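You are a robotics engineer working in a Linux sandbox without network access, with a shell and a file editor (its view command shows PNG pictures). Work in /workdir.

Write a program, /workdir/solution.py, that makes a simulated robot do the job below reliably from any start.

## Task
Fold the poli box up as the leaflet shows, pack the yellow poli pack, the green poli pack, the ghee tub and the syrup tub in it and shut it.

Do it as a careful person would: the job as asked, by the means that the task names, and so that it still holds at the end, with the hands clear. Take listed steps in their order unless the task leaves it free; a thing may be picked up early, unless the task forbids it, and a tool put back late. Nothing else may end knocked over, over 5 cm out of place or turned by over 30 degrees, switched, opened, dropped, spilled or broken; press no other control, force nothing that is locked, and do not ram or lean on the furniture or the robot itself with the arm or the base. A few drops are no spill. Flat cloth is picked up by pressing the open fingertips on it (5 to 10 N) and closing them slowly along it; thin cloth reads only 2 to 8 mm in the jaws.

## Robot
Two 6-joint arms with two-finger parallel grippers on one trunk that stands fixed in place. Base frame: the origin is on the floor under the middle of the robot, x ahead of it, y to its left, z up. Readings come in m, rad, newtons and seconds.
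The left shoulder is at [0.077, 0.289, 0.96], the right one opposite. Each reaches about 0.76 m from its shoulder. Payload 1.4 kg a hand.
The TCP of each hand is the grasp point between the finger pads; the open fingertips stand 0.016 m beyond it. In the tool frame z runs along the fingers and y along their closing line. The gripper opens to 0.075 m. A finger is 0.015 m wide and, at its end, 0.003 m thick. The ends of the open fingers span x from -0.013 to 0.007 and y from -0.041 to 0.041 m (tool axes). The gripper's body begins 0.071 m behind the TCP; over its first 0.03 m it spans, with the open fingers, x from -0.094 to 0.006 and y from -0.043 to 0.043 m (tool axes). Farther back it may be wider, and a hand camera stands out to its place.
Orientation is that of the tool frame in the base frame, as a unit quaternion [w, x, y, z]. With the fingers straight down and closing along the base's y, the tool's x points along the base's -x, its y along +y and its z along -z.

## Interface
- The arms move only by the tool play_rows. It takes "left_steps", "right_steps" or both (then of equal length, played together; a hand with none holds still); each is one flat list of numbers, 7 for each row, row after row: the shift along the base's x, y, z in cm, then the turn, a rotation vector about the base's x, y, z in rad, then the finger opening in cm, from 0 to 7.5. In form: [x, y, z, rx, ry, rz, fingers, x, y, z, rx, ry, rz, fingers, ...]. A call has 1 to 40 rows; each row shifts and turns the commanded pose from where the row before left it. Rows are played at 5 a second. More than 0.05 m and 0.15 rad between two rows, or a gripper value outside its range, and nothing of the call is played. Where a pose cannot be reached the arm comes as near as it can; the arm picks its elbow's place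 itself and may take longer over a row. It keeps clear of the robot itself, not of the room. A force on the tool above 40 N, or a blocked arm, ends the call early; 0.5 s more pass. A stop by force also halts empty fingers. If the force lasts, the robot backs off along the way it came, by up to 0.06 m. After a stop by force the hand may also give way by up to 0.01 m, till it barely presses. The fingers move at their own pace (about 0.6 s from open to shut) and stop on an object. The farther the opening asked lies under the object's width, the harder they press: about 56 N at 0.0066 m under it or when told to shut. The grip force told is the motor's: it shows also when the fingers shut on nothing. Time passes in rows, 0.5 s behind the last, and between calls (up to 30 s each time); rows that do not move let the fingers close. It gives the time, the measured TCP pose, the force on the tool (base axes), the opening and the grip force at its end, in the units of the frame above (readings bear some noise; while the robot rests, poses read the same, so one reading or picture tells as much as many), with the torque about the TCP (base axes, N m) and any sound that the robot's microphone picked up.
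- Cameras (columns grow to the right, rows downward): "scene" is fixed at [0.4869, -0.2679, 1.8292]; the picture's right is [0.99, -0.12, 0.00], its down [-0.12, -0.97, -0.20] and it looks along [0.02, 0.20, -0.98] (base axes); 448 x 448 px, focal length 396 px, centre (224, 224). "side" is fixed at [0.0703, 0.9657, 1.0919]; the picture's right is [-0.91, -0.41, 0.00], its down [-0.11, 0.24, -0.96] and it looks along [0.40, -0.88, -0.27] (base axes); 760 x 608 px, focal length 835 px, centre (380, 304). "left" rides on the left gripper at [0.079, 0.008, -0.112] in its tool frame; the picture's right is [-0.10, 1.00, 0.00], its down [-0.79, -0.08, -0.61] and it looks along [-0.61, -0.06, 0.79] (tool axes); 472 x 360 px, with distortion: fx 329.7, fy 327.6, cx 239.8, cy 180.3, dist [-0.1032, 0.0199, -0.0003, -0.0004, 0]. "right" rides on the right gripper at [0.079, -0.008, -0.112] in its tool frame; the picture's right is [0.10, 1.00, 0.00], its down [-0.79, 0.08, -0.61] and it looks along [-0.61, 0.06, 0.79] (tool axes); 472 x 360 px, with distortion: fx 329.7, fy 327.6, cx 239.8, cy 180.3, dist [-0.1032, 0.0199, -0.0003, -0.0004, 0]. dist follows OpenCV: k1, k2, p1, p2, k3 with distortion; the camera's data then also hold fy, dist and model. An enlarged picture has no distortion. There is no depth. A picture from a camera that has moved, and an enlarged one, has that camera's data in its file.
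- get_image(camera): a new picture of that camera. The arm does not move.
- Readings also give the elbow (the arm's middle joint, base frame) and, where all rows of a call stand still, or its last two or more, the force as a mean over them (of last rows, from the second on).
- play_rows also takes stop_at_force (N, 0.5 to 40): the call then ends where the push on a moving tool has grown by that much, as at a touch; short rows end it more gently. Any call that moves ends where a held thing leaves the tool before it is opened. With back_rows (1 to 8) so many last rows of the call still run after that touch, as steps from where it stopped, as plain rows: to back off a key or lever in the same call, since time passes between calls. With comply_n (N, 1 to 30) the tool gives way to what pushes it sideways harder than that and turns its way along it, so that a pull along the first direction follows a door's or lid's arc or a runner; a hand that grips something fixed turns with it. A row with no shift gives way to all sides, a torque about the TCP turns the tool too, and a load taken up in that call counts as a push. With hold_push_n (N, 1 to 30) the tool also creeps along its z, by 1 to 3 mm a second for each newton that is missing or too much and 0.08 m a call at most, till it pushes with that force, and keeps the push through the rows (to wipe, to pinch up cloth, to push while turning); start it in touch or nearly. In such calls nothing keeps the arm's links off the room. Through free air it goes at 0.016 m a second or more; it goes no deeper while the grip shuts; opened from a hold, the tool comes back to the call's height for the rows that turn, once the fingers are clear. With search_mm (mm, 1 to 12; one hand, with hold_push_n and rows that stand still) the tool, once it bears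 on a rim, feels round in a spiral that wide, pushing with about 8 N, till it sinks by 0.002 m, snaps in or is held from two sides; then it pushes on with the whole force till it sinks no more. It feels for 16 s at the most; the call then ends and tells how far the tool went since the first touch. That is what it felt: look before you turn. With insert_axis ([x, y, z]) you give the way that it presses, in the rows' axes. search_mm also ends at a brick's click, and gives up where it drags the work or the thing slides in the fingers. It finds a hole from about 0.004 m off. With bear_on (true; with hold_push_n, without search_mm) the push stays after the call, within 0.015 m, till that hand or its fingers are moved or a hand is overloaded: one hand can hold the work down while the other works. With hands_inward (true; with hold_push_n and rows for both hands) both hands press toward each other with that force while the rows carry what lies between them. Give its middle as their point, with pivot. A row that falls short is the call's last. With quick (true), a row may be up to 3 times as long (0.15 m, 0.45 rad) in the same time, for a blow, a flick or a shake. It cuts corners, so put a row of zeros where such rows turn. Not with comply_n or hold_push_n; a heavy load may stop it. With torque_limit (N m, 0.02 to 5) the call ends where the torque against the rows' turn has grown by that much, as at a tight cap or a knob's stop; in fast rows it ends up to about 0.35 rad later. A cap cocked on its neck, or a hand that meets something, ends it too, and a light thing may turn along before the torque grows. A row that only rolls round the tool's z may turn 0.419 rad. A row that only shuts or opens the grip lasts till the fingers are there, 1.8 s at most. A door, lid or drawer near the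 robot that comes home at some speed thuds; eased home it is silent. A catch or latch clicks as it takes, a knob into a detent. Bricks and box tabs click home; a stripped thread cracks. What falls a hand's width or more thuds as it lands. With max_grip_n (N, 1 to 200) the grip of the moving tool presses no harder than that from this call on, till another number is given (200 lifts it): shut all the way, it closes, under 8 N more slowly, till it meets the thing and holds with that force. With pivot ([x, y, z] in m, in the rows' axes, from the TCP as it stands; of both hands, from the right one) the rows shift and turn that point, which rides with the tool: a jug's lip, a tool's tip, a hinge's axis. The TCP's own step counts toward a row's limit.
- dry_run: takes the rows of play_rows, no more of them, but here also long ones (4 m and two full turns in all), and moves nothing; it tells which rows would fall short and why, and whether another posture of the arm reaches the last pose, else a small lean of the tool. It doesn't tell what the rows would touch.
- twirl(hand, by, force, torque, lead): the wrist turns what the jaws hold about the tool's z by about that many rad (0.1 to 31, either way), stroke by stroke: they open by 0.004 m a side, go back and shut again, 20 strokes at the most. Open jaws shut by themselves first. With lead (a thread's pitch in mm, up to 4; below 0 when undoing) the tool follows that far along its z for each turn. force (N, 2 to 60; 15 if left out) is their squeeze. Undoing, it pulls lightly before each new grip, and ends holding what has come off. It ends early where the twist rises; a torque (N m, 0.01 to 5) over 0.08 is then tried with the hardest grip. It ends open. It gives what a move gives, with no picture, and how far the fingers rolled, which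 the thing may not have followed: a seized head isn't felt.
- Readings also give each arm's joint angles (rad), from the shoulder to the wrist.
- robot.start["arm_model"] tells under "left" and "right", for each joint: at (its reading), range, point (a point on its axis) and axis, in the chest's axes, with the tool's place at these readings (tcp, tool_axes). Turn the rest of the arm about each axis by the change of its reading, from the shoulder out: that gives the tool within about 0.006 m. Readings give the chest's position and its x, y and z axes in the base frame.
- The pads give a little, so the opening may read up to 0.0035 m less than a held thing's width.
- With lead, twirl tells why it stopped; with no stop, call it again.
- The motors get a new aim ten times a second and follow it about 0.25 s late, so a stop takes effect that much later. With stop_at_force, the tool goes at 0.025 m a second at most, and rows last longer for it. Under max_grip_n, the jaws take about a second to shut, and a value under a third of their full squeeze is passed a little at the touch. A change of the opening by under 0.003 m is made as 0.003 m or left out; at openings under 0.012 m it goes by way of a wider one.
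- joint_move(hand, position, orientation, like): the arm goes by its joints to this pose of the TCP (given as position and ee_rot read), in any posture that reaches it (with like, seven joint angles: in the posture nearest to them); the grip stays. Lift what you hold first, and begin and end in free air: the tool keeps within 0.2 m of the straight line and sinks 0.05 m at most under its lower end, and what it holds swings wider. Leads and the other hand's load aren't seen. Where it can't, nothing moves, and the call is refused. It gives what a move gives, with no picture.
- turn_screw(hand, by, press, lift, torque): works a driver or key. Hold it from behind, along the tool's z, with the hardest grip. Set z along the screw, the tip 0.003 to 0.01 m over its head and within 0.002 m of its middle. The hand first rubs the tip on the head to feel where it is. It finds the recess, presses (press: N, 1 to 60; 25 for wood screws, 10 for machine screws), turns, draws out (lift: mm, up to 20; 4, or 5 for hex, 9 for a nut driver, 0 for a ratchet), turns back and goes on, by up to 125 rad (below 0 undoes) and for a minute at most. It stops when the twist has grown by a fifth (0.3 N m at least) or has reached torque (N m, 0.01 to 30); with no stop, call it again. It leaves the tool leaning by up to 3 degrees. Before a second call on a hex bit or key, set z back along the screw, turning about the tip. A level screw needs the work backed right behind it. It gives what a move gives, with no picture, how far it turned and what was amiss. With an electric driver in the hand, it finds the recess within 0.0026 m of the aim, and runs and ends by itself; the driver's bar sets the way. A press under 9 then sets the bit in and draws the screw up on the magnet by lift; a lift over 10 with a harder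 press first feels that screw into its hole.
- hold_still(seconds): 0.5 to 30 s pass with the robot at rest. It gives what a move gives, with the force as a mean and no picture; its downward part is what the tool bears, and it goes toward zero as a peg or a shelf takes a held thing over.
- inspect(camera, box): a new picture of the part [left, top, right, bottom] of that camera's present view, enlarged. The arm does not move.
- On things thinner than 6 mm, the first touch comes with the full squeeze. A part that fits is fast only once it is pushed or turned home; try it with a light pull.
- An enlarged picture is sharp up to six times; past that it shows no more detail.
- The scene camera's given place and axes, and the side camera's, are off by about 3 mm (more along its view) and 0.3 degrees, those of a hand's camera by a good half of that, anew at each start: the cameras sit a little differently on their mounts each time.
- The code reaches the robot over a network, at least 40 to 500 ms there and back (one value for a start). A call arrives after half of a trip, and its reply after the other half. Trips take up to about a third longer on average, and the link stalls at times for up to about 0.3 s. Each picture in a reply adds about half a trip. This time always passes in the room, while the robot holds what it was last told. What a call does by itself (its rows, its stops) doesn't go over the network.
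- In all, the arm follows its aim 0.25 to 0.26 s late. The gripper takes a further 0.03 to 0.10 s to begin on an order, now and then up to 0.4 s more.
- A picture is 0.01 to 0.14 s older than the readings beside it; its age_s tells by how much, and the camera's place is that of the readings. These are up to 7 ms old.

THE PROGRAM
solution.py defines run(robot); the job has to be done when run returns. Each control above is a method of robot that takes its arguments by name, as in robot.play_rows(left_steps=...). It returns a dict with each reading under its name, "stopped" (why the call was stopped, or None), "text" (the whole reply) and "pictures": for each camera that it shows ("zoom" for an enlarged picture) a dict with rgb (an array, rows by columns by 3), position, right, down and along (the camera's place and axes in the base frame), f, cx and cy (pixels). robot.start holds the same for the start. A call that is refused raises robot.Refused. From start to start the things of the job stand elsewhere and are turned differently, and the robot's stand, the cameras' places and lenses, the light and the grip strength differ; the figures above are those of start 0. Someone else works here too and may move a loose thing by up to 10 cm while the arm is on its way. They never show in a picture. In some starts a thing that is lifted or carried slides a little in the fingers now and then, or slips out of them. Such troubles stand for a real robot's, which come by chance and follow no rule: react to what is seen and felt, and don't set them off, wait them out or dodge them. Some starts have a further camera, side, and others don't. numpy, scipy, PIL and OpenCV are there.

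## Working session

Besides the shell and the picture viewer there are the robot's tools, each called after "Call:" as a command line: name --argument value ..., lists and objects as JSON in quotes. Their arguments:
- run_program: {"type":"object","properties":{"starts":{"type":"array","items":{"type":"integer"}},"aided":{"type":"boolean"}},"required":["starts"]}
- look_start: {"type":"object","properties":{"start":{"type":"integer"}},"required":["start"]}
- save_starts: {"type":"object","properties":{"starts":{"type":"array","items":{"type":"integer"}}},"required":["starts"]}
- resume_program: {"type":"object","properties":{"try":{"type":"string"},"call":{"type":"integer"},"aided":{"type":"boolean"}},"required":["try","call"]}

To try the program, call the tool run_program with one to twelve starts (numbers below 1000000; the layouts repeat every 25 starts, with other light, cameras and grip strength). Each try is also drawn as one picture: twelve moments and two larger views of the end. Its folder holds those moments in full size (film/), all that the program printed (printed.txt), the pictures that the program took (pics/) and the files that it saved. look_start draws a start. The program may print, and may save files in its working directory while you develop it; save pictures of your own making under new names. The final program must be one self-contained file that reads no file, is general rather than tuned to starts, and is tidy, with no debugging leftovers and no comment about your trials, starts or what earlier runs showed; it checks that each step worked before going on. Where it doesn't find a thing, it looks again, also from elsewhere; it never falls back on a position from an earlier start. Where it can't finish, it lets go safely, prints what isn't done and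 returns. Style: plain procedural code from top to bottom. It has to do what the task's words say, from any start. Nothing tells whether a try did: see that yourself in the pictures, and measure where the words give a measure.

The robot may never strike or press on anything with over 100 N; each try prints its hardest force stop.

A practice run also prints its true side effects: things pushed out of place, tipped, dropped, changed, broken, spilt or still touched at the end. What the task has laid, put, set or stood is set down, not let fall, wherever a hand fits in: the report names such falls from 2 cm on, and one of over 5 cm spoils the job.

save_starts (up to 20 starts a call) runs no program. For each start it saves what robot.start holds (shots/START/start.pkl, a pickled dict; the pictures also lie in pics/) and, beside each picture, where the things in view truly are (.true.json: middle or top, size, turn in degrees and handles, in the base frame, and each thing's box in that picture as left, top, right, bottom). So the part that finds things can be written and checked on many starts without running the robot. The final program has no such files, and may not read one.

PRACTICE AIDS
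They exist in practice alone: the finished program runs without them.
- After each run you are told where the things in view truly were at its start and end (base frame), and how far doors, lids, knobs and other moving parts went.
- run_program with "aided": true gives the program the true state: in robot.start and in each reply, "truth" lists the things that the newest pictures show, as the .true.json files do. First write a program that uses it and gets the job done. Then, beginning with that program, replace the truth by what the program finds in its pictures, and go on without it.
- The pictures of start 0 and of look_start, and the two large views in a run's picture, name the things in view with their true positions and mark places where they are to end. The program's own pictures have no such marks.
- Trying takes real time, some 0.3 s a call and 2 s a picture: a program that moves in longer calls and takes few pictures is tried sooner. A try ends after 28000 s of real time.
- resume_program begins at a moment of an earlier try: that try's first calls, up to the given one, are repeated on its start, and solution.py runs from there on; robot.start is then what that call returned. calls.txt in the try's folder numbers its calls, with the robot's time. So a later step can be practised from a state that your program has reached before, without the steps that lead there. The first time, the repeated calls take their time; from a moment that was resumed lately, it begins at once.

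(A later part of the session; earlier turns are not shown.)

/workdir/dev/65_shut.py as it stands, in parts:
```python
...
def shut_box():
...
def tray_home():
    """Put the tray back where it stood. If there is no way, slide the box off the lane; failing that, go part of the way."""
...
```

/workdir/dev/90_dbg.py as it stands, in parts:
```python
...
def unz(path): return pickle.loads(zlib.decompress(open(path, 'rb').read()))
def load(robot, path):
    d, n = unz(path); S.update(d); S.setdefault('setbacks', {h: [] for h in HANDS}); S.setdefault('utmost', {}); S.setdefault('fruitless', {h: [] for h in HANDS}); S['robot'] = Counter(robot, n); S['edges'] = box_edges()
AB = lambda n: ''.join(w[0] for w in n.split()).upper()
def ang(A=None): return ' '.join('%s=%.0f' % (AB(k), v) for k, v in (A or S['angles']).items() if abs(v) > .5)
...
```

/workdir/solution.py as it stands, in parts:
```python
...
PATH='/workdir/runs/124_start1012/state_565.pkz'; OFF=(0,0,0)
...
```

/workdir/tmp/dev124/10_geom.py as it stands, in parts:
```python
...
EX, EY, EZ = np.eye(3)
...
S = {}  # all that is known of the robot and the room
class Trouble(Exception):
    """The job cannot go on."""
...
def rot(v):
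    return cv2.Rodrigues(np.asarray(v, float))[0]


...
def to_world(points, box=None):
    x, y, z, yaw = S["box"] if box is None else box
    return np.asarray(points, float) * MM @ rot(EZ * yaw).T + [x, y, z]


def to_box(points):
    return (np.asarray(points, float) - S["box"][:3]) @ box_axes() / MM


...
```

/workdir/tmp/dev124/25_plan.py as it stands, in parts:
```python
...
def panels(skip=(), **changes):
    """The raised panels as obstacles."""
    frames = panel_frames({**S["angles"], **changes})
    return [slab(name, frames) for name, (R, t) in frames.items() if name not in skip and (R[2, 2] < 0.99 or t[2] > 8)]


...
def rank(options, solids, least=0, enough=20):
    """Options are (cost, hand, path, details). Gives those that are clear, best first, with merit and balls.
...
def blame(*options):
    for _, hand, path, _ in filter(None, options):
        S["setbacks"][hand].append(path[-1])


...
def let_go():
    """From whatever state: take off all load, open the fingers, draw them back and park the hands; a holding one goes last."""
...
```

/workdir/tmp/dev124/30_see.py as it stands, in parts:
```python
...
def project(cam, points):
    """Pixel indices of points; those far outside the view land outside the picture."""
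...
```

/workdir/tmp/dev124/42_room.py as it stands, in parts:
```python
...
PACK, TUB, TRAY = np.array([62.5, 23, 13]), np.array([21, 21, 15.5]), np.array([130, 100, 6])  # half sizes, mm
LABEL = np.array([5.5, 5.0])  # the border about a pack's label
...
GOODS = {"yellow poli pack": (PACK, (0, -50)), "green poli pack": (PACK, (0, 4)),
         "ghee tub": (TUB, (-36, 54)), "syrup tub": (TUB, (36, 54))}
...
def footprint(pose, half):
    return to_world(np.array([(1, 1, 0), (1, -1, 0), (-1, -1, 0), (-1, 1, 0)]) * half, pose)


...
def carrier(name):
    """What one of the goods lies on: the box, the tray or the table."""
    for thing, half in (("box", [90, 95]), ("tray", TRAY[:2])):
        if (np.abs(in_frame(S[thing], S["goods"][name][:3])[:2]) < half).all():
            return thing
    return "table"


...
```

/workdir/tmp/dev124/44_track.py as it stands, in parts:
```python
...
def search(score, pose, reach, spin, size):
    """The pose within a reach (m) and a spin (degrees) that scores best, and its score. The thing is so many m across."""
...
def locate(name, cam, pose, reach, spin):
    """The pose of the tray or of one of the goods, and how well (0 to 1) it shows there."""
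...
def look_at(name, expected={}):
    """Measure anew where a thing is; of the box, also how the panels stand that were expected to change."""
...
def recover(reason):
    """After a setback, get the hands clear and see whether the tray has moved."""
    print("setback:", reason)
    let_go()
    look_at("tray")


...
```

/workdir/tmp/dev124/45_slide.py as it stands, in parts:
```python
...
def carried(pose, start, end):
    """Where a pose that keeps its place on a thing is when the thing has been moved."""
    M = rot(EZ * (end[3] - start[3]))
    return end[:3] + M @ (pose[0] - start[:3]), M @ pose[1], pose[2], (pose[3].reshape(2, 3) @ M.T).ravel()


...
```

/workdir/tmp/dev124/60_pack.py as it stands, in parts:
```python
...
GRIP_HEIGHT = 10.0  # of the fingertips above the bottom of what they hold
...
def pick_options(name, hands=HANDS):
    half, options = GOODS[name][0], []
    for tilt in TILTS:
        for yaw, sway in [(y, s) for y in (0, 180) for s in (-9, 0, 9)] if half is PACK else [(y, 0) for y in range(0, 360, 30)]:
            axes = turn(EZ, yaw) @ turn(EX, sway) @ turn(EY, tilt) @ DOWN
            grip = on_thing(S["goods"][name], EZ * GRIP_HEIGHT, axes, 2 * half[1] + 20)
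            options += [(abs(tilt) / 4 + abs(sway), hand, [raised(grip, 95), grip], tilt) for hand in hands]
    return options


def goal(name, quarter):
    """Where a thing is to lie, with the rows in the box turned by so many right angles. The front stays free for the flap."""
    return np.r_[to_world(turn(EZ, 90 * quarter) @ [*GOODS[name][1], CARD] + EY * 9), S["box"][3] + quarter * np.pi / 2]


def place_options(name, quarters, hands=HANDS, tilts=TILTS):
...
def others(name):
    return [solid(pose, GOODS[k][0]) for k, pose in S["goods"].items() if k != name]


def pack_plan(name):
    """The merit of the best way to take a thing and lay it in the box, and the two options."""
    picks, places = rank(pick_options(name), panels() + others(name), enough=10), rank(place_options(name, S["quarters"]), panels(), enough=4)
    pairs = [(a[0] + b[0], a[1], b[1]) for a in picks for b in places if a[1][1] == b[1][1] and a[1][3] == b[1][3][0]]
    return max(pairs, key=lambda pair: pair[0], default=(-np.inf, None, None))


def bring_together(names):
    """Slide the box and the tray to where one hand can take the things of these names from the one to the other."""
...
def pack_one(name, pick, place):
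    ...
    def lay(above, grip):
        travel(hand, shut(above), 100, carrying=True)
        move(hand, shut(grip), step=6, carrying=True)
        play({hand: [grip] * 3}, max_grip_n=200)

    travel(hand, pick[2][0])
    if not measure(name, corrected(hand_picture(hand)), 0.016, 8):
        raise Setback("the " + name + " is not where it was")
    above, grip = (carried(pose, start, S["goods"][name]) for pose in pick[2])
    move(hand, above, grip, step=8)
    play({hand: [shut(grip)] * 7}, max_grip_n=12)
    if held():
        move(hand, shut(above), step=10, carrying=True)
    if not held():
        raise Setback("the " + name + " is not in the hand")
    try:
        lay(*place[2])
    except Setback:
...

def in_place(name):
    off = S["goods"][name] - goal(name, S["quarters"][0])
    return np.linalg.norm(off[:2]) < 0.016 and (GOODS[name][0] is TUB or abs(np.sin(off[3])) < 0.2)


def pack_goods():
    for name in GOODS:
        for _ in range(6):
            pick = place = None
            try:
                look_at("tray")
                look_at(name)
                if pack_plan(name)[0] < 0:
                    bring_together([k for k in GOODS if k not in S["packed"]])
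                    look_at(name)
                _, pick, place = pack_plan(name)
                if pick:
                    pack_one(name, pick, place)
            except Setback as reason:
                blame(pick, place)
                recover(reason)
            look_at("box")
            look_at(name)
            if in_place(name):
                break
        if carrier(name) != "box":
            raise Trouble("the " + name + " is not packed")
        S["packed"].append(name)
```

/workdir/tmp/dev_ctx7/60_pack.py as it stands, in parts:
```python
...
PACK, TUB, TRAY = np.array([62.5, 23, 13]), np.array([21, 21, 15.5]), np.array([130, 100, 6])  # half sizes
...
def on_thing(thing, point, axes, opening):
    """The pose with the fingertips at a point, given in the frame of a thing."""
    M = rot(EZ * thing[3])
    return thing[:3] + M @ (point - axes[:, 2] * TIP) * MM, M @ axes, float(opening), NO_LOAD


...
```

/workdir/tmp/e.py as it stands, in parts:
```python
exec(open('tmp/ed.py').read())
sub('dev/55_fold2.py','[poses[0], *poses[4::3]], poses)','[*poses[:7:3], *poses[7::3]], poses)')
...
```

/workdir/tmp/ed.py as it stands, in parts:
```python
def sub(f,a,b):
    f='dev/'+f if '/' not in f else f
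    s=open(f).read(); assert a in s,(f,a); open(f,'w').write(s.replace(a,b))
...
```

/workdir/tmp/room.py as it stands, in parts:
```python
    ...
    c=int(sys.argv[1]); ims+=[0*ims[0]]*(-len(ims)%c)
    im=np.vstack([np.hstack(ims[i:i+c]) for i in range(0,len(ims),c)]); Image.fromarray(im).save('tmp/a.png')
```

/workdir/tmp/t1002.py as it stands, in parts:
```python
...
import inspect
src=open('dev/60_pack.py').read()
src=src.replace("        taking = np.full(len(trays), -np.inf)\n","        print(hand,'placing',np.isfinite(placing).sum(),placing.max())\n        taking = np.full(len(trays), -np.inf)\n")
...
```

```bash
cd /workdir; sed -n 1,30p dev/42_room.py; grep -n "def carrier" -A12 dev/*.py | head -40; grep -n "def shift" -A14 dev/[1-8]*.py | head -30; cat dev/90_dbg.py
```

```text
# ---------------------------------------------------------------- the room

LEAFLET = np.array([0.21, 0.185, 0.258])  # half its width, and how far back and up its sheet slopes
PACK, TUB, TRAY = np.array([62.5, 23, 13]), np.array([21, 21, 15.5]), np.array([130, 100, 6])  # half sizes, mm
LABEL = np.array([5.5, 5.0])  # the border about a pack's label
# in the order of packing: half size and place in the box
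GOODS = {"yellow poli pack": (PACK, (0, -50)), "green poli pack": (PACK, (0, 4)),
         "ghee tub": (TUB, (-36, 54)), "syrup tub": (TUB, (36, 54))}


def robot_mask(cam):
    """What the robot covers in a picture of the scene camera."""
    mask = np.zeros(cam["rgb"].shape[:2], np.uint8)
    paint(mask, cam, np.array([(x, y, z) for x in (-0.06, 0.18) for y in (-0.44, 0.44) for z in (0.779, 0.9)]))
    for hand in HANDS:
        for middle, radius in zip(balls(hand, joints(hand), gap(hand)), RADII):
            size = (radius + 0.012 + 0.01 * (radius > 0.04)) * cam["f"] / ((middle - cam["position"]) @ cam["axes"][:, 2])
            cv2.circle(mask, project(cam, middle).round().astype(int).tolist(), int(size) + 1, 1, -1)
    return mask > 0


def cells(points):
    """Indices of points in the table plan."""
    index = np.round((np.asarray(points)[..., :2] - PLAN[:2]) / PLAN[2]).astype(int)
    return tuple(np.moveaxis(np.clip(index, 0, np.array(PLAN[3:]) - 1), -1, 0))


def fill(outlines):
dev/42_room.py:75:def carrier(name):
dev/42_room.py-76-    """What one of the goods lies on: the box, the tray or the table."""
dev/42_room.py-77-    for thing, half in (("box", [90, 95]), ("tray", TRAY[:2])):
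dev/42_room.py-78-        if (np.abs(in_frame(S[thing], S["goods"][name][:3])[:2]) < half).all():
dev/42_room.py-79-            return thing
dev/42_room.py-80-    return "table"
dev/42_room.py-81-
dev/42_room.py-82-
dev/42_room.py-83-def find_leaflet(cams, blank):
dev/42_room.py-84-    """The middle of the foot of the leaflet's sheet and the way it faces, or None."""
dev/42_room.py-85-    def rim(out):
dev/42_room.py-86-        u, v = np.linspace(-0.95, 0.95, 14), np.linspace(0.05, 0.7, 6)
dev/42_room.py-87-        sides = [np.c_[0 * v + sign * (1 + out), v, v] for sign in (-1, 1)]
dev/45_slide.py:27:def shift(name, pose):
dev/45_slide.py-28-    """Take note that the box or the tray has moved, with what lies on it."""
dev/45_slide.py-29-    for k in [k for k in S["goods"] if carrier(k) == name]:
dev/45_slide.py-30-        S["goods"][k] = np.r_[to_world(in_frame(S[name], S["goods"][k][:3]), pose), S["goods"][k][3] + pose[3] - S[name][3]]
dev/45_slide.py-31-    S[name] = pose
dev/45_slide.py-32-
dev/45_slide.py-33-
dev/45_slide.py-34-def standing_sides():
dev/45_slide.py-35-    return [name for name in SIDES if S["angles"][name] > 70 and S["angles"]["back wall"] + S["angles"]["lid"] < 120]
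dev/45_slide.py-36-
dev/45_slide.py-37-
dev/45_slide.py-38-def ways(name, floor=None, spare=10):
dev/45_slide.py-39-    """The poses to which the box or the tray can be slid, the lengths of the ways, and a function that gives a way."""
dev/45_slide.py-40-    turns = 18 if name == "tray" or standing_sides() else 0
dev/45_slide.py-41-    index = np.mgrid[-25:26, -30:31, 0:1, -turns:turns + 1][:, :, :, 0]


import pickle, time, zlib, sys, traceback
np.set_printoptions(precision=1, suppress=True, linewidth=200)
DBG = dict(q=None, truth=[], T={}, n=0, t0=time.time(), keep=True)
class Counter:
    def __init__(s, r, n=0): s.r = r; s.n = n; s.start = getattr(r, "start", None); s.Refused = getattr(r, "Refused", None)
    def __getattr__(s, k):
        def f(**kw):
            s.n += 1
            s.last = getattr(s.r, k)(**kw)
            odd = [l for l in s.last['text'].split('\n') if l and not l.startswith(('left_', 'right_', 'chest', 't:', 'left joints', 'right joints', 'stops so far', 'head pan'))]
            if odd and k in ('play_rows', 'hold_still', 'joint_move'):
                print('   >>', s.n, '/'.join(f.name for f in traceback.extract_stack()[-3:-7:-1]), [l[:150] for l in odd])
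            if s.last.get('pictures'): DBG['truth'] = s.last.get('truth', [])
            return s.last
        return f
def slim(): return {k: v for k, v in S.items() if k != 'robot'}
def save(tag):
    if DBG['keep']: open(f'state_{S["robot"].n}.pkz', 'wb').write(zlib.compress(pickle.dumps((slim(), S['robot'].n)), 1))
    print('@%d %s t=%.0f real=%.0f' % (S['robot'].n, tag, S['reply'].get('t', 0), time.time() - DBG['t0']))
def unz(path): return pickle.loads(zlib.decompress(open(path, 'rb').read()))
def load(robot, path):
    d, n = unz(path); S.update(d); S.setdefault('setbacks', {h: [] for h in HANDS}); S.setdefault('utmost', {}); S.setdefault('fruitless', {h: [] for h in HANDS}); S['robot'] = Counter(robot, n); S['edges'] = box_edges()
AB = lambda n: ''.join(w[0] for w in n.split()).upper()
def ang(A=None): return ' '.join('%s=%.0f' % (AB(k), v) for k, v in (A or S['angles']).items() if abs(v) > .5)
def desc(o):
    if o is None: return None
    p, R = o[2][min(1, len(o[2]) - 1)][:2]; q = inverse(o[1], p, R)[0]
    return '%s c%.0f %s t%d r%d' % (o[1][0], o[0], to_box(p + R[:, 2] * .016).round().astype(int).tolist(), np.degrees(np.arccos(-R[2, 2])), np.degrees(q[5]))
def lag(h):
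    p, R = true_pose(h)[:2]; a = S['aim'][h]; B = box_axes()
    return 'lag %s %+.0fd F %s' % (((p + R[:, 2] * .016 - a[0] - a[1][:, 2] * .016) @ B / MM).round().astype(int), np.degrees(rotvec(R @ a[1].T) @ B[:, 0]), (felt(h)[:3] @ B).round().astype(int))
def bx(b): return np.round(b * [1000, 1000, 0, 57.3])[[0, 1, 3]].astype(int).tolist()
def side(at=(0, 0, 40), size=0.3):
    if 'side' not in S['robot'].start['pictures'] and 'side' not in S: return
    c = camera_of(S.setdefault('side', S['robot'].start['pictures'].get('side'))); P = to_world(at); u = project(c, P); s = size / 2 * c['f'] / ((P - c['position']) @ c['axes'][:, 2])
    H, W = c['rgb'].shape[:2]; s = min(s, H / 2 - 1); u = np.clip(u, s, [W - s, H - s])
    return S['robot'].inspect(camera='side', box=[int(u[0] - s), int(u[1] - s), int(u[0] + s), int(u[1] + s)])
def wrap(name):
    def deco(f):
        old = globals()[name]
        def g(*a, **k): return f(old, *a, **k)
        g.__name__ = name; globals()[name] = g
    return deco
@wrap('track_box')
def _(f, *a): DBG['q'] = f(*a); return DBG['q']
@wrap('locate')
def _(f, *a): r = f(*a); DBG['q'] = r[1]; return r
@wrap('fit_blank')
def _(f, *a): r = f(*a); print('%.2f' % r[2], end=' '); return r
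@wrap('solve_calibration')
def _(f):
    r = f()
    if len(r) > 9: DBG['miss'] = np.round(r).astype(int).tolist()
    return r
@wrap('calibrate')
def _(f, *a): r = f(*a); print('\ncal', r, DBG.get('miss'), bx(S['box']), 'z %.1f' % (S['box'][2] * 1000)); return r
@wrap('measure')
def _(f, name, cam, reach, spin, expected={}):
    start, A = place_of(name).copy(), dict(S['angles']); small = {k: pickle.loads(pickle.dumps(S[k])) for k in ('box', 'angles', 'goods', 'tray', 'paper', 'room', 'cal', 'feet', 'packed')}
    t = time.process_time(); ok = f(name, cam, reach, spin, expected); T = DBG['truth']; p = place_of(name)
    if DBG['keep']: open(f'm_{S["robot"].n}_{AB(name)}.pkz', 'wb').write(zlib.compress(pickle.dumps((small, name, cam, reach, spin, expected, T)), 1))
    s = '    see %s #%d%s%s q%.2f %s d%s' % (AB(name) if name in GOODS else name, S['robot'].n, ' ' + cam['hand'] if 'hand' in cam else '', ' WIDE' * (reach > .1), DBG['q'], '' if ok else 'NO', bx(p - start))
    own = [t for t in T if t['name'] == ('poli box' if name == 'box' else 'poli pack' if 'pack' in name else name)]
    if own:
        t = min(own, key=lambda t: np.linalg.norm(t['centre'][:2] - p[:2])); e = p - np.r_[t['centre'], np.radians(t['yaw'])]
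        e[3] = (e[3] + np.pi / 2) % np.pi - np.pi / 2; s += ' err%s' % bx(e) + (' tilt%d' % t['tilt'] if t.get('tilt') else '')
    if name == 'box':
        now = {t['name'][9:]: t['now'] for t in T if 'now' in t}
        s += ' ' + ' '.join('%s=%.0f%s' % (AB(k), v, '(%.0f)' % now[k] if k in now else '') for k, v in S['angles'].items() if k in expected or abs(v - A[k]) > 3 or abs(v - now.get(k, v)) > 4)
    print(s); return ok
@wrap('ready')
def _(f, *a): t = time.process_time(); w, h = f(*a); print('  ready', bx(S['box']), 'merit %.0f' % DBG['m'], desc(w), desc(h), 'cpu %.0f' % (time.process_time() - t)); return w, h
@wrap('plan')
def _(f, *a): r = f(*a); DBG['m'] = r[0]; return r
@wrap('attempt')
def _(f, job, action, expected, *a): print(action.__name__, ang(expected) if expected else ''); f(job, action, expected, *a); save('done')
@wrap('slide')
def _(f, name, path): print('  slide', name, bx(S[name]), '->', None if path is None else bx(path[-1])); f(name, path)
@wrap('pack_one')
def _(f, name, pick, place): print('pack', name, desc(pick), desc(place), pick[3], place[3]); f(name, pick, place)
for _k, _f in list(STEPS.items()):
    def _g(_f=_f, _k=_k): print('==', _k); globals()[_f.__name__](); save('stage ' + _k)
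    STEPS[_k] = _g
_run = run
@wrap('move')
def _(f, hand, *a, **k):
    if DBG['keep'] and sys._getframe(2).f_code.co_name == 'drag' and len(a) > 2 and a[0][3].any():
        f(hand, *a[:-2], **k); print('      drag', lag(hand)); a = a[-2:]
    f(hand, *a, **k)
@wrap('play')
def _(f, paths, *a, **k):
    f(paths, *a, **k)
    if sys._getframe(2).f_code.co_name == 'drag' and sys._getframe(2).f_locals.get('way') is None: print('      pinch gap %.1f' % gap(list(paths)[0]), desc(sys._getframe(2).f_locals['option']))
@wrap('work')
def _(f, hand, *a): f(hand, *a); print('      work', lag(hand)) if 'sent' in S and DBG['keep'] else 0
def run(robot):
    sys.stdout = open('log.txt', 'w', buffering=1)
    try: _run(Counter(robot))
    except Exception: traceback.print_exc(file=sys.stdout)
    print('END', S['robot'].n, 'real %.0f' % (time.time() - DBG['t0']), ang())
def resume(robot, path, first, last=None):
    sys.stdout = open('log.txt', 'w', buffering=1)
    load(robot, path); names = list(STEPS)
    try:
        for k in names[first:last]: STEPS[k]()
        if last is None: let_go(); tray_home()
    except Exception: traceback.print_exc(file=sys.stdout)
    print('END', S['robot'].n, ang())
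def peek(tag, *hands):
    r = S['reply']; now = {}
    for h in hands:
        T = S['robot'].get_image(camera=h).get('truth', []); now.update({t['name'][9:]: t['now'] for t in T if 'now' in t})
        b = [t for t in T if t['name'] == 'poli box']
        if b: now['box'] = (to_box(np.array(b[0]['centre'])).round().astype(int).tolist(), round((b[0]['yaw'] - np.degrees(S['box'][3]) + 90) % 180 - 90), b[0].get('tilt', 0))
    print('  peek', tag, '#%d' % S['robot'].n, ' '.join('%s gap %.1f f %.0f %s' % (h[0], gap(h), r[h + '_finger_force'], lag(h)) for h in hands), '|', ' '.join('%s=%s' % (AB(k), round(v) if k != 'box' else v) for k, v in now.items()))
```

```bash
cd /workdir; ls runs/124_start1012 | head -40; ls runs/124_start1013 | head -20; grep -h "pack\b\|tub\b" runs/124_start1013/printed.txt | head; cat tmp/SUM; ls runs | tail -30
```

```text
calls.txt
film
film.png
log.txt
m_102_B.pkz
m_112_B.pkz
m_123_B.pkz
m_133_B.pkz
m_134_B.pkz
m_144_B.pkz
m_145_T.pkz
m_146_B.pkz
m_156_B.pkz
m_169_B.pkz
m_170_B.pkz
m_178_B.pkz
m_190_B.pkz
m_200_B.pkz
m_212_B.pkz
m_220_B.pkz
m_230_B.pkz
m_240_B.pkz
m_253_B.pkz
m_268_B.pkz
m_278_B.pkz
m_293_B.pkz
m_308_B.pkz
m_318_B.pkz
m_333_B.pkz
m_348_B.pkz
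m_359_B.pkz
m_374_B.pkz
m_380_B.pkz
m_391_B.pkz
m_401_B.pkz
m_412_B.pkz
m_422_B.pkz
m_432_B.pkz
m_447_B.pkz
m_457_B.pkz
calls.txt
film
film.png
log.txt
m_103_B.pkz
m_113_B.pkz
m_126_B.pkz
m_141_B.pkz
m_156_B.pkz
m_166_B.pkz
m_181_B.pkz
m_196_B.pkz
m_206_B.pkz
m_221_B.pkz
m_232_B.pkz
m_242_B.pkz
m_255_B.pkz
m_261_B.pkz
m_271_B.pkz
m_282_B.pkz
#!/bin/bash
for r in "$@"; do echo "$(basename $r): $(grep -E '^(setback|while|tight|Stopped|Not tid|Traceback)' $r/log.txt | sed -E 's/stopped in row [0-9]+ //; s/; the commanded.*//; s/\(the readings.*//; s/the force on the tool passed its limit at//; s/setback: //' | cut -c1-40 | sort | uniq -c | tr -s ' ' | tr '\n' ';') $(grep -E '^[a-z_]+ [A-Z]+=|^pack ' $r/log.txt | awk '{print $1}' | uniq -c | awk '{printf "%s%s ", substr($2,1,4), $1}') $(tail -1 $r/log.txt | grep -o ' BW.*')"; done | cut -c1-260
119_start159
120_start151
121_start1000
121_start1001
121_start1002
121_start1003
121_start1004
121_start1005
121_start1006
121_start1007
121_start1008
121_start1009
121_start1010
121_start1011
122_start1009
123_start1009
124_start1012
124_start1013
124_start1014
124_start1015
124_start1016
124_start1017
124_start1018
124_start1019
124_start1020
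124_start1021
124_start1022
124_start1023
125_start1012
126_start1012
```

```bash
cd /workdir; for r in runs/121_* runs/124_*; do echo "$(basename $r): $(sed -n '/== pack/,/== shut/p' $r/log.txt | grep -E '^pack|see (YPP|GPP|GT|ST)' | awk '/^pack/{printf "| "; n=2; next} n>0{n--; gsub(/    see /,""); gsub(/#[0-9]+ /,""); gsub(/(left|right) /,"h "); gsub(/, /,","); printf "%s ", $0}')"; done | sed -E 's/ +/ /g' | cut -c1-330
```

```text
121_start1000: | YPP h q0.97 d[-1,0,0] YPP q1.00 d[-1,-3,0] | GPP h q0.78 d[2,1,1] GPP q0.72 d[3,1,0] | GT h q0.95 d[0,-3,0] GT q0.61 d[5,-1,0] | ST h q0.74 d[2,1,0] ST q0.58 d[3,4,0] 
121_start1001: | YPP h q0.87 d[0,-8,0] YPP q0.98 d[-7,0,0] | GPP h q0.73 d[-1,-7,0] GPP q0.53 d[-5,-3,0] | GT h q0.97 d[0,1,0] GT q0.73 d[-1,-2,0] | ST h q0.66 d[3,4,0] ST q0.74 d[-1,-4,0] 
121_start1002: 
121_start1003: | YPP h q0.85 d[-2,-3,0] YPP q1.00 d[-2,3,0] | GPP h q0.76 d[2,1,0] GPP q0.56 d[-3,2,0] | GT h q0.80 d[-3,-2,0] GT q0.56 d[-4,3,0] | ST h q0.71 d[-2,-4,0] ST q0.58 d[-4,3,0] 
121_start1004: | YPP h q0.84 d[-9,-4,1] YPP q1.00 d[-5,10,0] | GPP h q0.74 d[-10,0,0] GPP q0.80 d[-1,-13,1] | GT h q0.70 d[-1,5,0] GT q0.69 d[-8,-1,0] | ST h q0.44 d[-1,5,0] ST q0.58 d[-11,-4,0] 
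121_start1005: | YPP h q0.84 d[2,10,-1] YPP q1.00 d[9,6,0] | GPP h q0.82 d[2,1,0] GPP q0.64 d[-1,4,0] | GT h q0.94 d[-1,1,0] GT q0.60 d[-1,4,0] | ST h q0.80 d[-1,-2,0] ST q0.59 d[-2,6,0] 
121_start1006: | YPP h q0.88 d[1,0,-1] YPP q1.00 d[-2,3,0] | GPP h q0.67 d[2,-2,0] GPP q0.82 d[-4,1,0] | GT h q0.87 d[3,2,0] GT q0.79 d[-4,2,0] | ST h q0.70 d[1,2,0] ST q0.88 d[-5,8,0] 
121_start1007: | YPP h q0.99 d[4,0,0] YPP q1.00 d[-4,1,1] | GPP h q0.77 d[2,0,0] GPP q0.66 d[-3,1,0] | GT h q0.90 d[1,1,0] GT q0.60 d[1,2,0] | ST h q0.78 d[4,3,0] ST q0.49 d[5,5,0] 
121_start1008: | YPP h q0.71 d[15,1,1] YPP q1.00 d[-15,1,0] | GPP h q0.64 d[12,0,1] GPP q0.69 d[-13,1,0] | GT h q0.89 d[3,0,0] GT q0.59 d[1,3,0] | ST h q0.70 d[4,4,0] ST q0.65 d[-1,-1,0] 
121_start1009: | YPP h q0.98 d[2,3,0] YPP q0.99 d[0,-1,1] | GPP h q0.72 d[0,-1,0] GPP q0.57 d[1,0,0] | GT h q0.78 d[-3,-5,0] GT q0.62 d[-3,6,0] | ST h q0.72 d[0,-6,0] ST q0.59 d[-2,6,0] 
121_start1010: | YPP h q0.97 d[-3,-4,0] YPP q1.00 d[-1,2,1] | GPP h q0.52 d[9,-3,0] GPP q0.81 d[-3,8,0] | GT h q0.90 d[-1,-5,0] GT q0.77 d[-4,-3,0] | ST h q0.60 d[0,-2,0] ST q0.85 d[-5,-2,0] 
121_start1011: | YPP h q0.94 d[2,-2,0] YPP q1.00 d[1,-1,0] | GPP h q0.86 d[1,-1,0] GPP q0.69 d[3,-2,0] | GT h q0.84 d[-3,-2,0] GT q0.56 d[-1,6,0] | ST h q0.76 d[-2,-2,0] ST q0.52 d[4,9,0] 
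124_start1012: | YPP h q0.89 d[-1,-1,1] YPP q1.00 d[-1,-1,0] | GPP h q0.62 d[11,-1,0] GPP q0.78 d[-12,-3,0] | GT h q0.89 d[0,-2,0] GT q0.64 d[-6,-6,0] | ST h q0.76 d[1,2,0] ST q0.61 d[-7,-3,0] 
124_start1013: | YPP h q0.85 d[-2,-1,0] YPP q1.00 d[-6,-2,0] | GPP h q0.59 d[5,5,1] GPP q0.74 d[-12,-6,0] | GT h q0.89 d[-3,0,0] GT q0.61 d[0,-4,0] | ST h q0.76 d[-4,2,0] ST q0.54 d[-3,-2,0] 
124_start1014: | YPP h q0.87 d[0,0,0] YPP q1.00 d[0,-1,0] | GPP h q0.79 d[0,1,0] GPP q0.79 d[-4,5,-1] | GT h q0.84 d[-2,-5,0] GT q0.60 d[-9,10,0] | ST h q0.48 d[-3,-3,0] ST q0.56 d[0,1,0] 
124_start1015: | YPP h q0.97 d[-1,1,0] YPP q1.00 d[-1,4,0] | GPP h q0.86 d[1,1,0] GPP q0.57 d[-3,2,0] | GT h q0.85 d[-2,-5,0] GT q0.62 d[-4,9,0] | ST h q0.65 d[-1,-5,0] ST q0.60 d[-1,7,0] 
124_start1016: | YPP h q0.96 d[4,3,0] YPP q1.00 d[-4,-4,0] | GPP h q0.66 d[0,-1,1] GPP q0.63 d[-2,-8,0] | GT h q0.99 d[1,-4,0] GT q0.68 d[-7,-5,0] | ST h q0.67 d[-1,-6,0] ST q0.56 d[3,1,0] 
124_start1017: | YPP h q0.66 d[1,2,0] YPP q0.95 d[2,-2,0] | GPP h q0.47 d[-2,-2,0] GPP q0.49 d[1,-1,0] | GT h q0.99 d[3,0,0] GT q0.51 d[-3,-1,0] | ST h q0.81 d[2,-2,0] ST q0.51 d[-1,-2,0] 
124_start1018: | YPP h q0.81 d[-2,2,0] YPP q1.00 d[1,-4,0] | GPP h q0.81 d[0,0,0] GPP q0.65 d[-1,2,0] | GT h q0.97 d[-1,-2,0] GT q0.65 d[-5,-2,0] | ST h q0.72 d[-1,-4,0] ST q0.66 d[-4,-1,0] 
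124_start1019: | YPP h q0.90 d[2,1,1] YPP q0.94 d[-10,3,0] | GPP h q0.93 d[1,-2,0] GPP q0.51 d[2,0,0] | GT h q0.99 d[-2,-5,0] GT q0.65 d[-7,9,0] | ST h q0.76 d[-2,-4,0] ST q0.60 d[-5,10,0] 
124_start1020: | YPP h q0.93 d[-3,1,0] YPP q0.95 d[-1,2,0] | GPP h q0.69 d[-9,4,0] GPP q0.56 d[8,1,0] | GT h q0.86 d[1,-1,0] GT q0.83 d[1,-9,0] | ST h q0.80 d[-2,-1,0] ST q0.77 d[-4,2,0] 
124_start1021: | YPP h q0.82 d[-4,7,0] YPP q1.00 d[-2,11,0] | GPP h q0.73 d[0,1,0] GPP q0.75 d[-3,1,0] | GT h q0.91 d[-5,6,0] GT q0.72 d[-8,2,0] | ST h q0.72 d[1,3,0] ST q0.91 d[-2,1,0] 
124_start1022: | YPP h q0.75 d[-3,-3,0] YPP q1.00 d[-12,-3,0] | GPP h q0.65 d[2,2,1] GPP q0.65 d[-3,2,0] | GT h q0.81 d[-2,-3,0] GT q0.61 d[-3,5,0] | ST h q0.69 d[-1,-3,0] ST q0.61 d[-1,5,0] 
124_start1023: | YPP h q0.90 d[5,-2,0] YPP q1.00 d[-7,-3,0] | GPP h q0.62 d[8,3,-1] GPP q0.67 d[-7,-3,0] | GT h q0.93 d[-2,-3,0] GT q0.62 d[0,3,0] | ST h q0.73 d[-4,-1,0] ST q0.63 d[1,4,0] 
```

```bash
cd /workdir; ls runs/124_start1013/film runs/124_start1013 | grep -v "^m_\|^state_" | head -40; grep -n "quarters" dev/[1-4]*.py; cat tmp/env.py; grep -n "def rank" -A32 dev/25_plan.py
```

```text
runs/124_start1013:
calls.txt
film
film.png
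log.txt
pics
printed.txt
solution.py

runs/124_start1013/film:
00_0s.png
01_46s.png
02_86s.png
03_170s.png
04_282s.png
05_456s.png
06_636s.png
07_888s.png
08_1102s.png
09_1377s.png
10_1615s.png
11_1893s.png
dev/20_arm.py:124:             sights=[], angles=dict.fromkeys(PANELS, 0.0), utmost={}, goods={}, packed=[], quarters=(0, 1, 3))
import pickle,sys,glob,json,time,os
os.chdir('/workdir'); sys.path.insert(0,'tmp')
for f in sorted(glob.glob('dev/[1-9]?_*.py')): exec(compile(open(f).read(),f,'exec'))
class Fake:
    def __init__(s,i): s.start=pickle.load(open(f'shots/{i}/start.pkl','rb'))
def things(i): return json.load(open(glob.glob(f'shots/{i}/pics/*scene.true.json')[0]))['things']
def true_box(i):
    b=[t for t in things(i) if t['name']=='poli box'][0]; return np.array([*b['centre'][:2],.74,np.radians(b['yaw'])])
109:def rank(options, solids, least=0, enough=20):
110-    """Options are (cost, hand, path, details). Gives those that are clear, best first, with merit and balls.
111-
112-    An option that has led to a setback has less merit from then on.
113-    """
114-    ranked = []
115-    for hand in HANDS:
116-        own = [option for option in options if option[1] == hand]
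117-        if own:
118-            p, R, opening, load = stacked([option[2] for option in own])
119-            gaps, middles = assess(hand, p, R, opening, load, solids)
120-            merits = np.minimum(gaps, enough) - [option[0] for option in own]
121-            for place, axes, _, _ in S["setbacks"][hand]:
122-                merits -= 8 * (np.linalg.norm(p[:, -1] - place, axis=1) + 0.1 * np.linalg.norm(R[:, -1] - axes, axis=(1, 2)) < 0.025)
123-            ranked += [entry for g, *entry in zip(gaps, merits, own, middles) if g > least]
124-    return sorted(ranked, key=lambda entry: -entry[0])
125-
126-
127-def blame(*options):
128-    for _, hand, path, _ in filter(None, options):
129-        S["setbacks"][hand].append(path[-1])
130-
131-
132-def choose(works, holds):
133-    """The best pair of ranked options, one for each hand, in which the arms keep apart and the blank does not spin."""
134-    best = (-np.inf, None, None)
135-    for hand in HANDS:
136-        partners = [entry for entry in holds if entry[1][1] != hand]
137-        if not partners:
138-            continue
139-        merits, middles = np.array([entry[0] for entry in partners]), np.array([entry[2] for entry in partners])
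140-        press, _, late = partners[0][1][3]
141-        for merit, option, own in [entry for entry in works if entry[1][1] == hand][:40]:
```

```bash
cd /workdir; cat > tmp/gp.py <<'E'
exec(open('/workdir/tmp/env.py').read())
import re
for r in sorted(glob.glob('runs/121_*')+glob.glob('runs/124_*')):
    L=open(r+'/log.txt').read()
    m=re.search(r'@(\d+) stage pack',L)
    if not m: continue
    load(None,f'{r}/state_{m[1]}.pkz')
    q=S['quarters'][0]
    s=''
    for k in GOODS:
        o=to_box(S['goods'][k][:3])-to_box(goal(k,q)[:3])
        s+=' %s%s'%(AB(k),o[:2].round().astype(int).tolist())
    print(r[5:],'q',q,s, re.findall(r'^pack .*? (\w) c.*?(-?\d+) \((-?\d+), \d\)',L,re.M))
E
OMP_NUM_THREADS=1 python3 tmp/gp.py | sed "s/'//g; s/, /,/g"
```

```text
121_start1000 q 0  YPP[-3,-1] GPP[3,-2] GT[2,-4] ST[4,1] [(l,0,0),(l,0,0),(l,14,14),(l,0,0)]
121_start1001 q 0  YPP[-7,2] GPP[-5,-2] GT[-1,-2] ST[-2,-3] [(r,-14,-14),(r,-14,-14),(r,0,0),(r,0,0)]
121_start1003 q 0  YPP[0,3] GPP[-2,3] GT[-3,4] ST[-3,4] [(l,0,0),(l,0,0),(l,0,0),(l,14,14)]
121_start1004 q 3  YPP[-3,11] GPP[-3,-13] GT[-8,1] ST[-11,-2] [(r,0,0),(r,0,0),(r,-25,-25),(r,-14,-14)]
121_start1005 q 0  YPP[10,3] GPP[0,4] GT[0,4] ST[-1,6] [(l,0,0),(l,0,0),(l,14,14),(l,0,0)]
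121_start1006 q 0  YPP[-1,3] GPP[-3,2] GT[-3,3] ST[-2,9] [(l,-14,-14),(l,0,0),(l,0,0),(l,0,0)]
121_start1007 q 0  YPP[-4,0] GPP[-3,0] GT[0,2] ST[5,5] [(r,0,0),(r,0,0),(r,-25,-25),(r,-25,-25)]
121_start1008 q 0  YPP[-15,-1] GPP[-13,-1] GT[0,3] ST[-1,-1] [(r,-14,-14),(r,-14,-14),(r,-25,-25),(r,-25,-25)]
121_start1009 q 0  YPP[0,-1] GPP[1,0] GT[0,6] ST[0,6] [(l,0,0),(l,0,0),(l,0,0),(l,0,0)]
121_start1010 q 3  YPP[0,2] GPP[-2,8] GT[-5,-2] ST[-5,0] [(r,0,0),(r,0,0),(r,-14,-14),(r,-14,-14)]
121_start1011 q 0  YPP[1,-1] GPP[3,-2] GT[-1,6] ST[4,8] [(l,0,0),(l,0,0),(l,0,0),(l,14,14)]
124_start1012 q 0  YPP[-1,-1] GPP[-12,-1] GT[-6,-6] ST[-7,-2] [(r,-14,-14),(r,-14,-14),(r,-25,-25),(r,14,14)]
124_start1013 q 0  YPP[6,-1] GPP[13,-1] GT[2,3] ST[3,0] [(r,-14,-14),(r,-25,-25),(r,-25,-25),(r,14,14)]
124_start1014 q 0  YPP[0,0] GPP[0,6] GT[0,13] ST[0,1] [(r,-25,-25),(l,0,0),(l,0,0),(l,-14,-14)]
124_start1015 q 0  YPP[0,4] GPP[-2,3] GT[-1,9] ST[1,6] [(l,0,0),(l,0,0),(l,0,0),(l,14,14)]
124_start1016 q 0  YPP[-3,-4] GPP[-1,-8] GT[-6,-5] ST[3,1] [(r,0,0),(r,-14,-14),(r,-25,-25),(l,0,0)]
124_start1017 q 0  YPP[1,-2] GPP[1,-1] GT[-3,0] ST[-1,-2] [(l,0,0),(l,0,0),(l,0,0),(l,0,0)]
124_start1018 q 3  YPP[0,-4] GPP[-1,2] GT[-5,0] ST[-4,1] [(r,0,0),(r,0,0),(r,-14,-14),(r,-14,-14)]
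124_start1019 q 0  YPP[-9,4] GPP[2,0] GT[-6,9] ST[-3,11] [(l,0,0),(l,0,0),(l,0,0),(l,0,0)]
124_start1020 q 0  YPP[0,2] GPP[8,-2] GT[-1,-8] ST[-2,3] [(r,-14,-14),(r,-14,-14),(r,-25,-25),(r,0,0)]
124_start1021 q 1  YPP[2,-11] GPP[3,-1] GT[8,-1] ST[2,0] [(r,-14,-14),(r,-14,-14),(r,-14,-14),(r,-14,-14)]
124_start1022 q 0  YPP[-12,2] GPP[-2,3] GT[0,6] ST[1,4] [(l,0,0),(l,0,0),(l,0,0),(l,14,14)]
124_start1023 q 0  YPP[-7,-1] GPP[-7,-1] GT[1,3] ST[1,4] [(r,-14,-14),(r,-14,-14),(l,0,0),(l,0,0)]
```

```bash
cd /workdir; cat > tmp/hm.py <<'E'
exec(open('/workdir/tmp/env.py').read())
import re
ims=[]
for r,n in [('121_start1008',None),('124_start1012',None),('124_start1020',None),('124_start1022',None),('124_start1019',None),('121_start1005',None)]:
    L=open('runs/'+r+'/log.txt').read()
    for m in re.finditer(r'see (YPP|GPP) #(\d+) (left|right) q(\S+) d(.*)',L):
        small,name,cam,reach,spin,expected,T=unz(f'runs/{r}/m_{m[2]}_{m[1]}.pkz'); S.update(small)
        st=S['goods'][name]; pose,q=locate(name,cam,st,reach,spin)
        im=cam['rgb'].copy()
        for p,c in ((st,(255,0,0)),(pose,(0,0,255))):
            P=to_world(np.c_[np.array([(1,1),(-1,1),(-1,-1),(1,-1)])*(PACK[:2]-LABEL),[26]*4],p)
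            cv2.polylines(im,[project(cam,P).round().astype(np.int32)],True,c,1)
        cv2.putText(im,r[4:]+' '+m[5],(5,15),0,.5,(255,255,0),1)
        ims.append(cv2.resize(im,(354,270)))
ims=ims[:12]
cv2.imwrite('tmp/a.png',np.vstack([np.hstack(ims[i:i+4]) for i in range(0,12,4)])[...,::-1])
E
OMP_NUM_THREADS=1 python3 tmp/hm.py
```

```text
Traceback (most recent call last):
  File "/workdir/tmp/hm.py", line 16, in <module>
    cv2.imwrite('tmp/a.png',np.vstack([np.hstack(ims[i:i+4]) for i in range(0,12,4)])[...,::-1])
                                       ~~~~~~~~~^^^^^^^^^^^^
ValueError: need at least one array to concatenate
```

View /workdir/tmp/a.png

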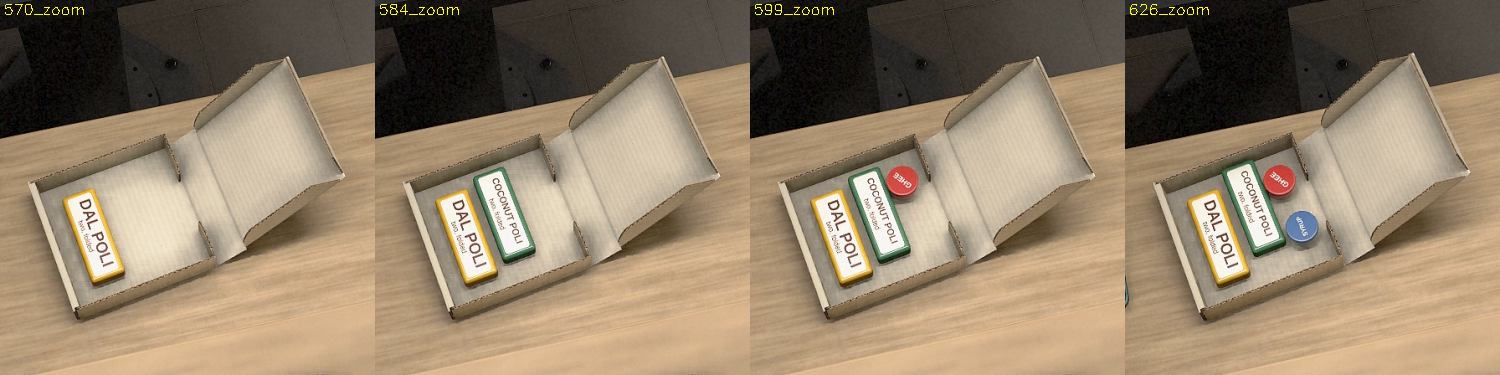

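```bash
cd /workdir; sed -n '/== pack/,/== shut/p' runs/124_start1012/log.txt | cut -c1-170 | head -70
```

```text
== pack the goods
    see tray #497 q1.00  d[0, 0, 0]
    see YPP #498 q1.00  d[-1, 1, 0]
pack yellow poli pack r c4 [-88, -263, 14] t14 r5 r c0 [0, -41, 13] t14 r24 -14 (-14, 0)
    see YPP #500 right q0.89  d[-1, -1, 1]
    see box #509 q0.93  d[0, 0, 0] 
    see YPP #510 q1.00  d[-1, -1, 0]
    see tray #511 q1.00  d[-1, 0, 0]
    see GPP #512 q0.69  d[1, 2, 0]
pack green poli pack r c4 [-96, -341, 14] t14 r-6 r c0 [0, 13, 13] t14 r29 -14 (-14, 0)
    see GPP #514 right q0.62  d[11, -1, 0]
    see box #523 q0.93  d[0, 0, 0] 
    see GPP #524 q0.78  d[-12, -3, 0]
    see tray #525 q1.00  d[1, 0, 0]
    see GT #526 q0.58  d[-4, 2, 0]
pack ghee tub r c6 [-155, -422, 14] t25 r105 r c0 [-36, 63, 13] t18 r-53 -25 (-25, 0)
    see GT #528 right q0.89  d[0, -2, 0]
    see box #538 q0.94  d[0, 0, 0] 
    see GT #539 q0.64  d[-6, -6, 0]
    see tray #540 q1.00  d[0, 0, 0]
    see ST #541 q0.61  d[-4, 2, 0]
  slide box [470, 20, 9] -> [450, -40, 9]
    see box #551 q0.93  d[5, 5, 1] 
  slide tray [429, -339, 92] -> [429, -339, 92]
    see ST #552 q0.62  d[-1, -1, 0]
pack syrup tub r c4 [-48, -380, 14] t14 r-95 r c0 [36, 63, 13] t14 r110 14 (14, 0)
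    see ST #554 right q0.76  d[1, 2, 0]
    see box #564 q0.94  d[0, 0, 0] 
    see ST #565 q0.61  d[-7, -3, 0]
@565 stage pack the goods t=2020 real=1534
== shut the box
```

```bash
cd /workdir; sed -i 's/q(\\S+) d(.\*)/q(\\S+) +d(.*)/' tmp/hm.py; OMP_NUM_THREADS=1 python3 tmp/hm.py
```

```text
(no output)
```

View /workdir/tmp/a.png

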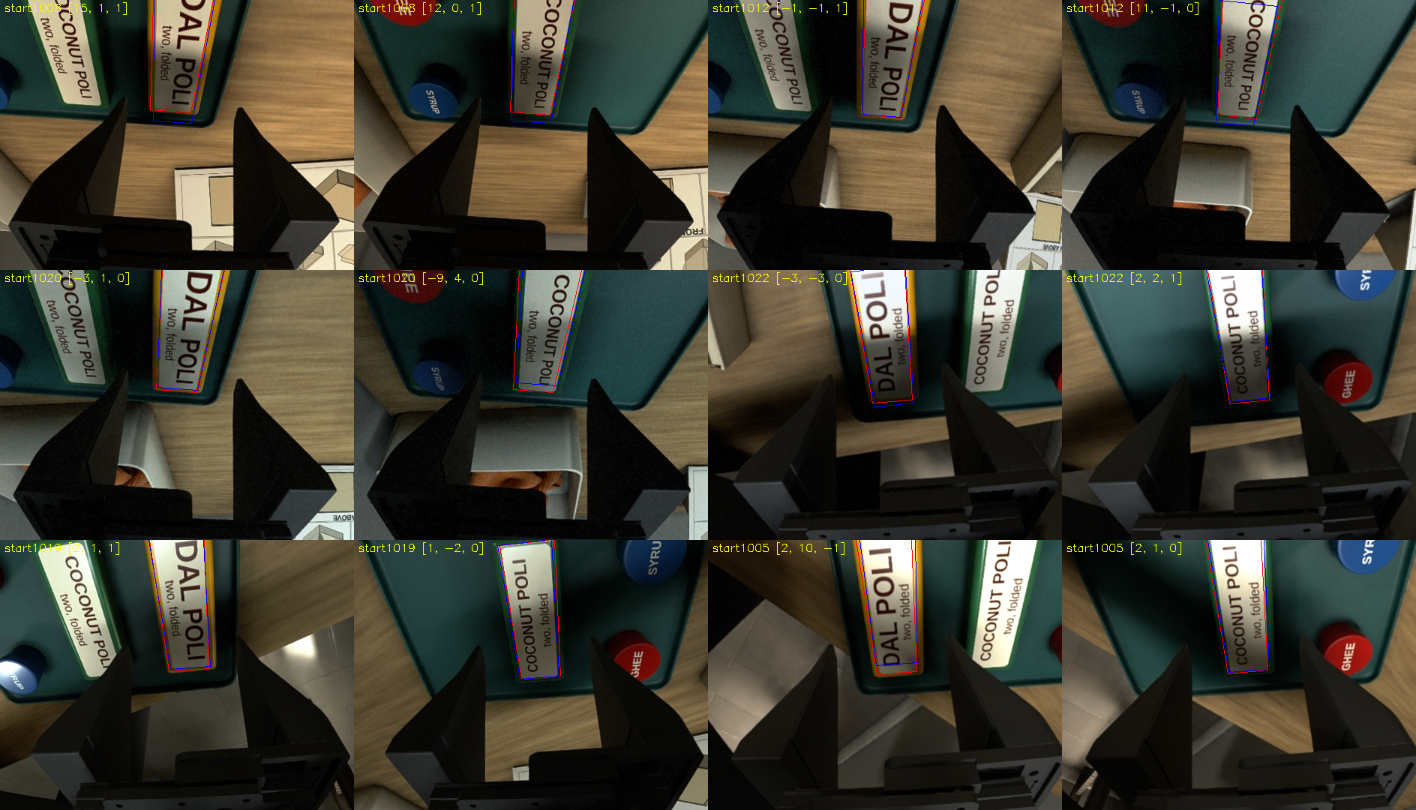

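```bash
cd /workdir; grep -n '"packed"' dev/[1-8]*.py; grep -n "def footprint" -A6 dev/4*.py; cat > tmp/e1.py <<'E'
exec(open('tmp/ed.py').read())
f='dev/60_pack.py'
sub(f,'''            grip = on_thing(S["goods"][name], EZ * GRIP_HEIGHT, axes, 2 * half[1] + 20)
''','''            grip = on_thing(S["goods"][name], EZ * GRIP_HEIGHT, axes, 2 * half[1] + (8 if carrier(name) == "box" else 20))
''')
sub(f,'''    picks, places = rank(pick_options(name), panels() + others(name), enough=10), rank(place_options(name, S["quarters"]), panels(), enough=4)
''','''    picks = rank(pick_options(name), panels() + others(name) * (carrier(name) != "box"), enough=10)
    places = rank(place_options(name, S["quarters"]), panels(), enough=4)
''')
sub(f,'''    above, grip = (carried(pose, start, S["goods"][name]) for pose in pick[2])
''','''    if GOODS[name][0] is PACK:  # the hand sees only one end of it, which tells little about its place lengthwise
        along = np.r_[rot(EZ * start[3])[:, 0], 0]
        S["goods"][name] = S["goods"][name] - along * ((S["goods"][name] - start) @ along)
    above, grip = (carried(pose, start, S["goods"][name]) for pose in pick[2])
''')
s=open(f).read()
s=s[:s.index('def in_place(name):')]+'''def in_place(name):
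    """Whether a thing lies in the box, out of the way of the wings, the flap and the goods that are still to come."""
    x, y, _ = to_box(footprint(S["goods"][name], GOODS[name][0])).T
    off = S["goods"][name] - goal(name, S["quarters"][0])
    near = np.linalg.norm(off[:2]) < 0.016 and (GOODS[name][0] is TUB or abs(np.sin(off[3])) < 0.2)
    return carrier(name) == "box" and np.abs(x).max() < 81 and y.min() > -78 and (near or all(carrier(k) == "box" for k in GOODS))


def pack(name):
    for _ in range(6):
        pick = place = None
        try:
            look_at("tray")
            look_at(name)
            if pack_plan(name)[0] < 0:
                bring_together([name] + [k for k in GOODS if k != name and carrier(k) != "box"])
                look_at(name)
            _, pick, place = pack_plan(name)
            if pick:
                pack_one(name, pick, place)
        except Setback as reason:
            blame(pick, place)
            recover(reason)
        look_at("box")
        look_at(name)
        if in_place(name):
            return
    if carrier(name) != "box":
        raise Trouble("the " + name + " is not packed")


def pack_goods():
    for name in GOODS:
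        pack(name)
    for name in GOODS:
        look_at(name)
        if not in_place(name):
            pack(name)
'''
open(f,'w').write(s)
E
python3 tmp/e1.py; cat dev/build.sh
```

```text
dev/45_slide.py:169:        push = unit((path[-1] - path[0])[:3]) * (0.35 * press + 0.4 * len(S["packed"]))
dev/60_pack.py:144:                    bring_together([k for k in GOODS if k not in S["packed"]])
dev/60_pack.py:158:        S["packed"].append(name)
dev/42_room.py:58:def footprint(pose, half):
dev/42_room.py-59-    return to_world(np.array([(1, 1, 0), (1, -1, 0), (-1, -1, 0), (-1, 1, 0)]) * half, pose)
dev/42_room.py-60-
dev/42_room.py-61-
dev/42_room.py-62-def solid(pose, half):
dev/42_room.py-63-    return block(pose[:3] + EZ * half[2] * MM, rot(EZ * pose[3]), half * MM)
dev/42_room.py-64-
#!/bin/bash
# usage: dev/build.sh  (experiment on stdin)
cd /workdir; cat dev/[1-9]?_*.py > solution.py; cat >> solution.py; python3 -m py_compile solution.py
```

```bash
cd /workdir; cat > tmp/e2.py <<'E'
exec(open('tmp/ed.py').read())
sub('dev/60_pack.py','''    return carrier(name) == "box" and np.abs(x).max() < 81 and y.min() > -78 and (near or all(carrier(k) == "box" for k in GOODS))
''','''    return near and np.abs(x).max() < 81 and y.min() > -78
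''')
sub('dev/60_pack.py','''"""Whether a thing lies in the box, out of the way of the wings, the flap and the goods that are still to come."""''','''"""Whether a thing lies near its place in the box, and out of the way of the wings and the flap."""''')
sub('dev/60_pack.py','''        pack(name)
    for name in GOODS:
''','''        pack(name)
    for name in GOODS:  # a later one may have pushed it aside
''')
sub('dev/45_slide.py','0.4 * len(S["packed"])','0.4 * sum(carrier(k) == "box" for k in S["goods"])')
sub('dev/20_arm.py',' packed=[],','')
sub('dev/90_dbg.py',", 'feet', 'packed')",", 'feet')")
E
python3 tmp/e2.py; cat > tmp/x11.py <<'E'
def run(robot):
    sys.stdout = open('log.txt', 'w', buffering=1)
    load(robot, PATH)
    try:
        for name in GOODS:
            look_at(name)
            print(name, to_box(S["goods"][name][:3]), in_place(name))
            if not in_place(name):
                pack(name)
                print(name, to_box(S["goods"][name][:3]), in_place(name))
        for name in GOODS:
            look_at(name)
            print(name, to_box(S["goods"][name][:3]), in_place(name))
        shut_box(); let_go(); tray_home()
    except Exception: traceback.print_exc(file=sys.stdout)
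    print('END', S['robot'].n, ang())
E
(echo "PATH='/workdir/runs/124_start1012/state_565.pkz'"; cat tmp/x11.py) | dev/build.sh
```

```text
(no output)
```

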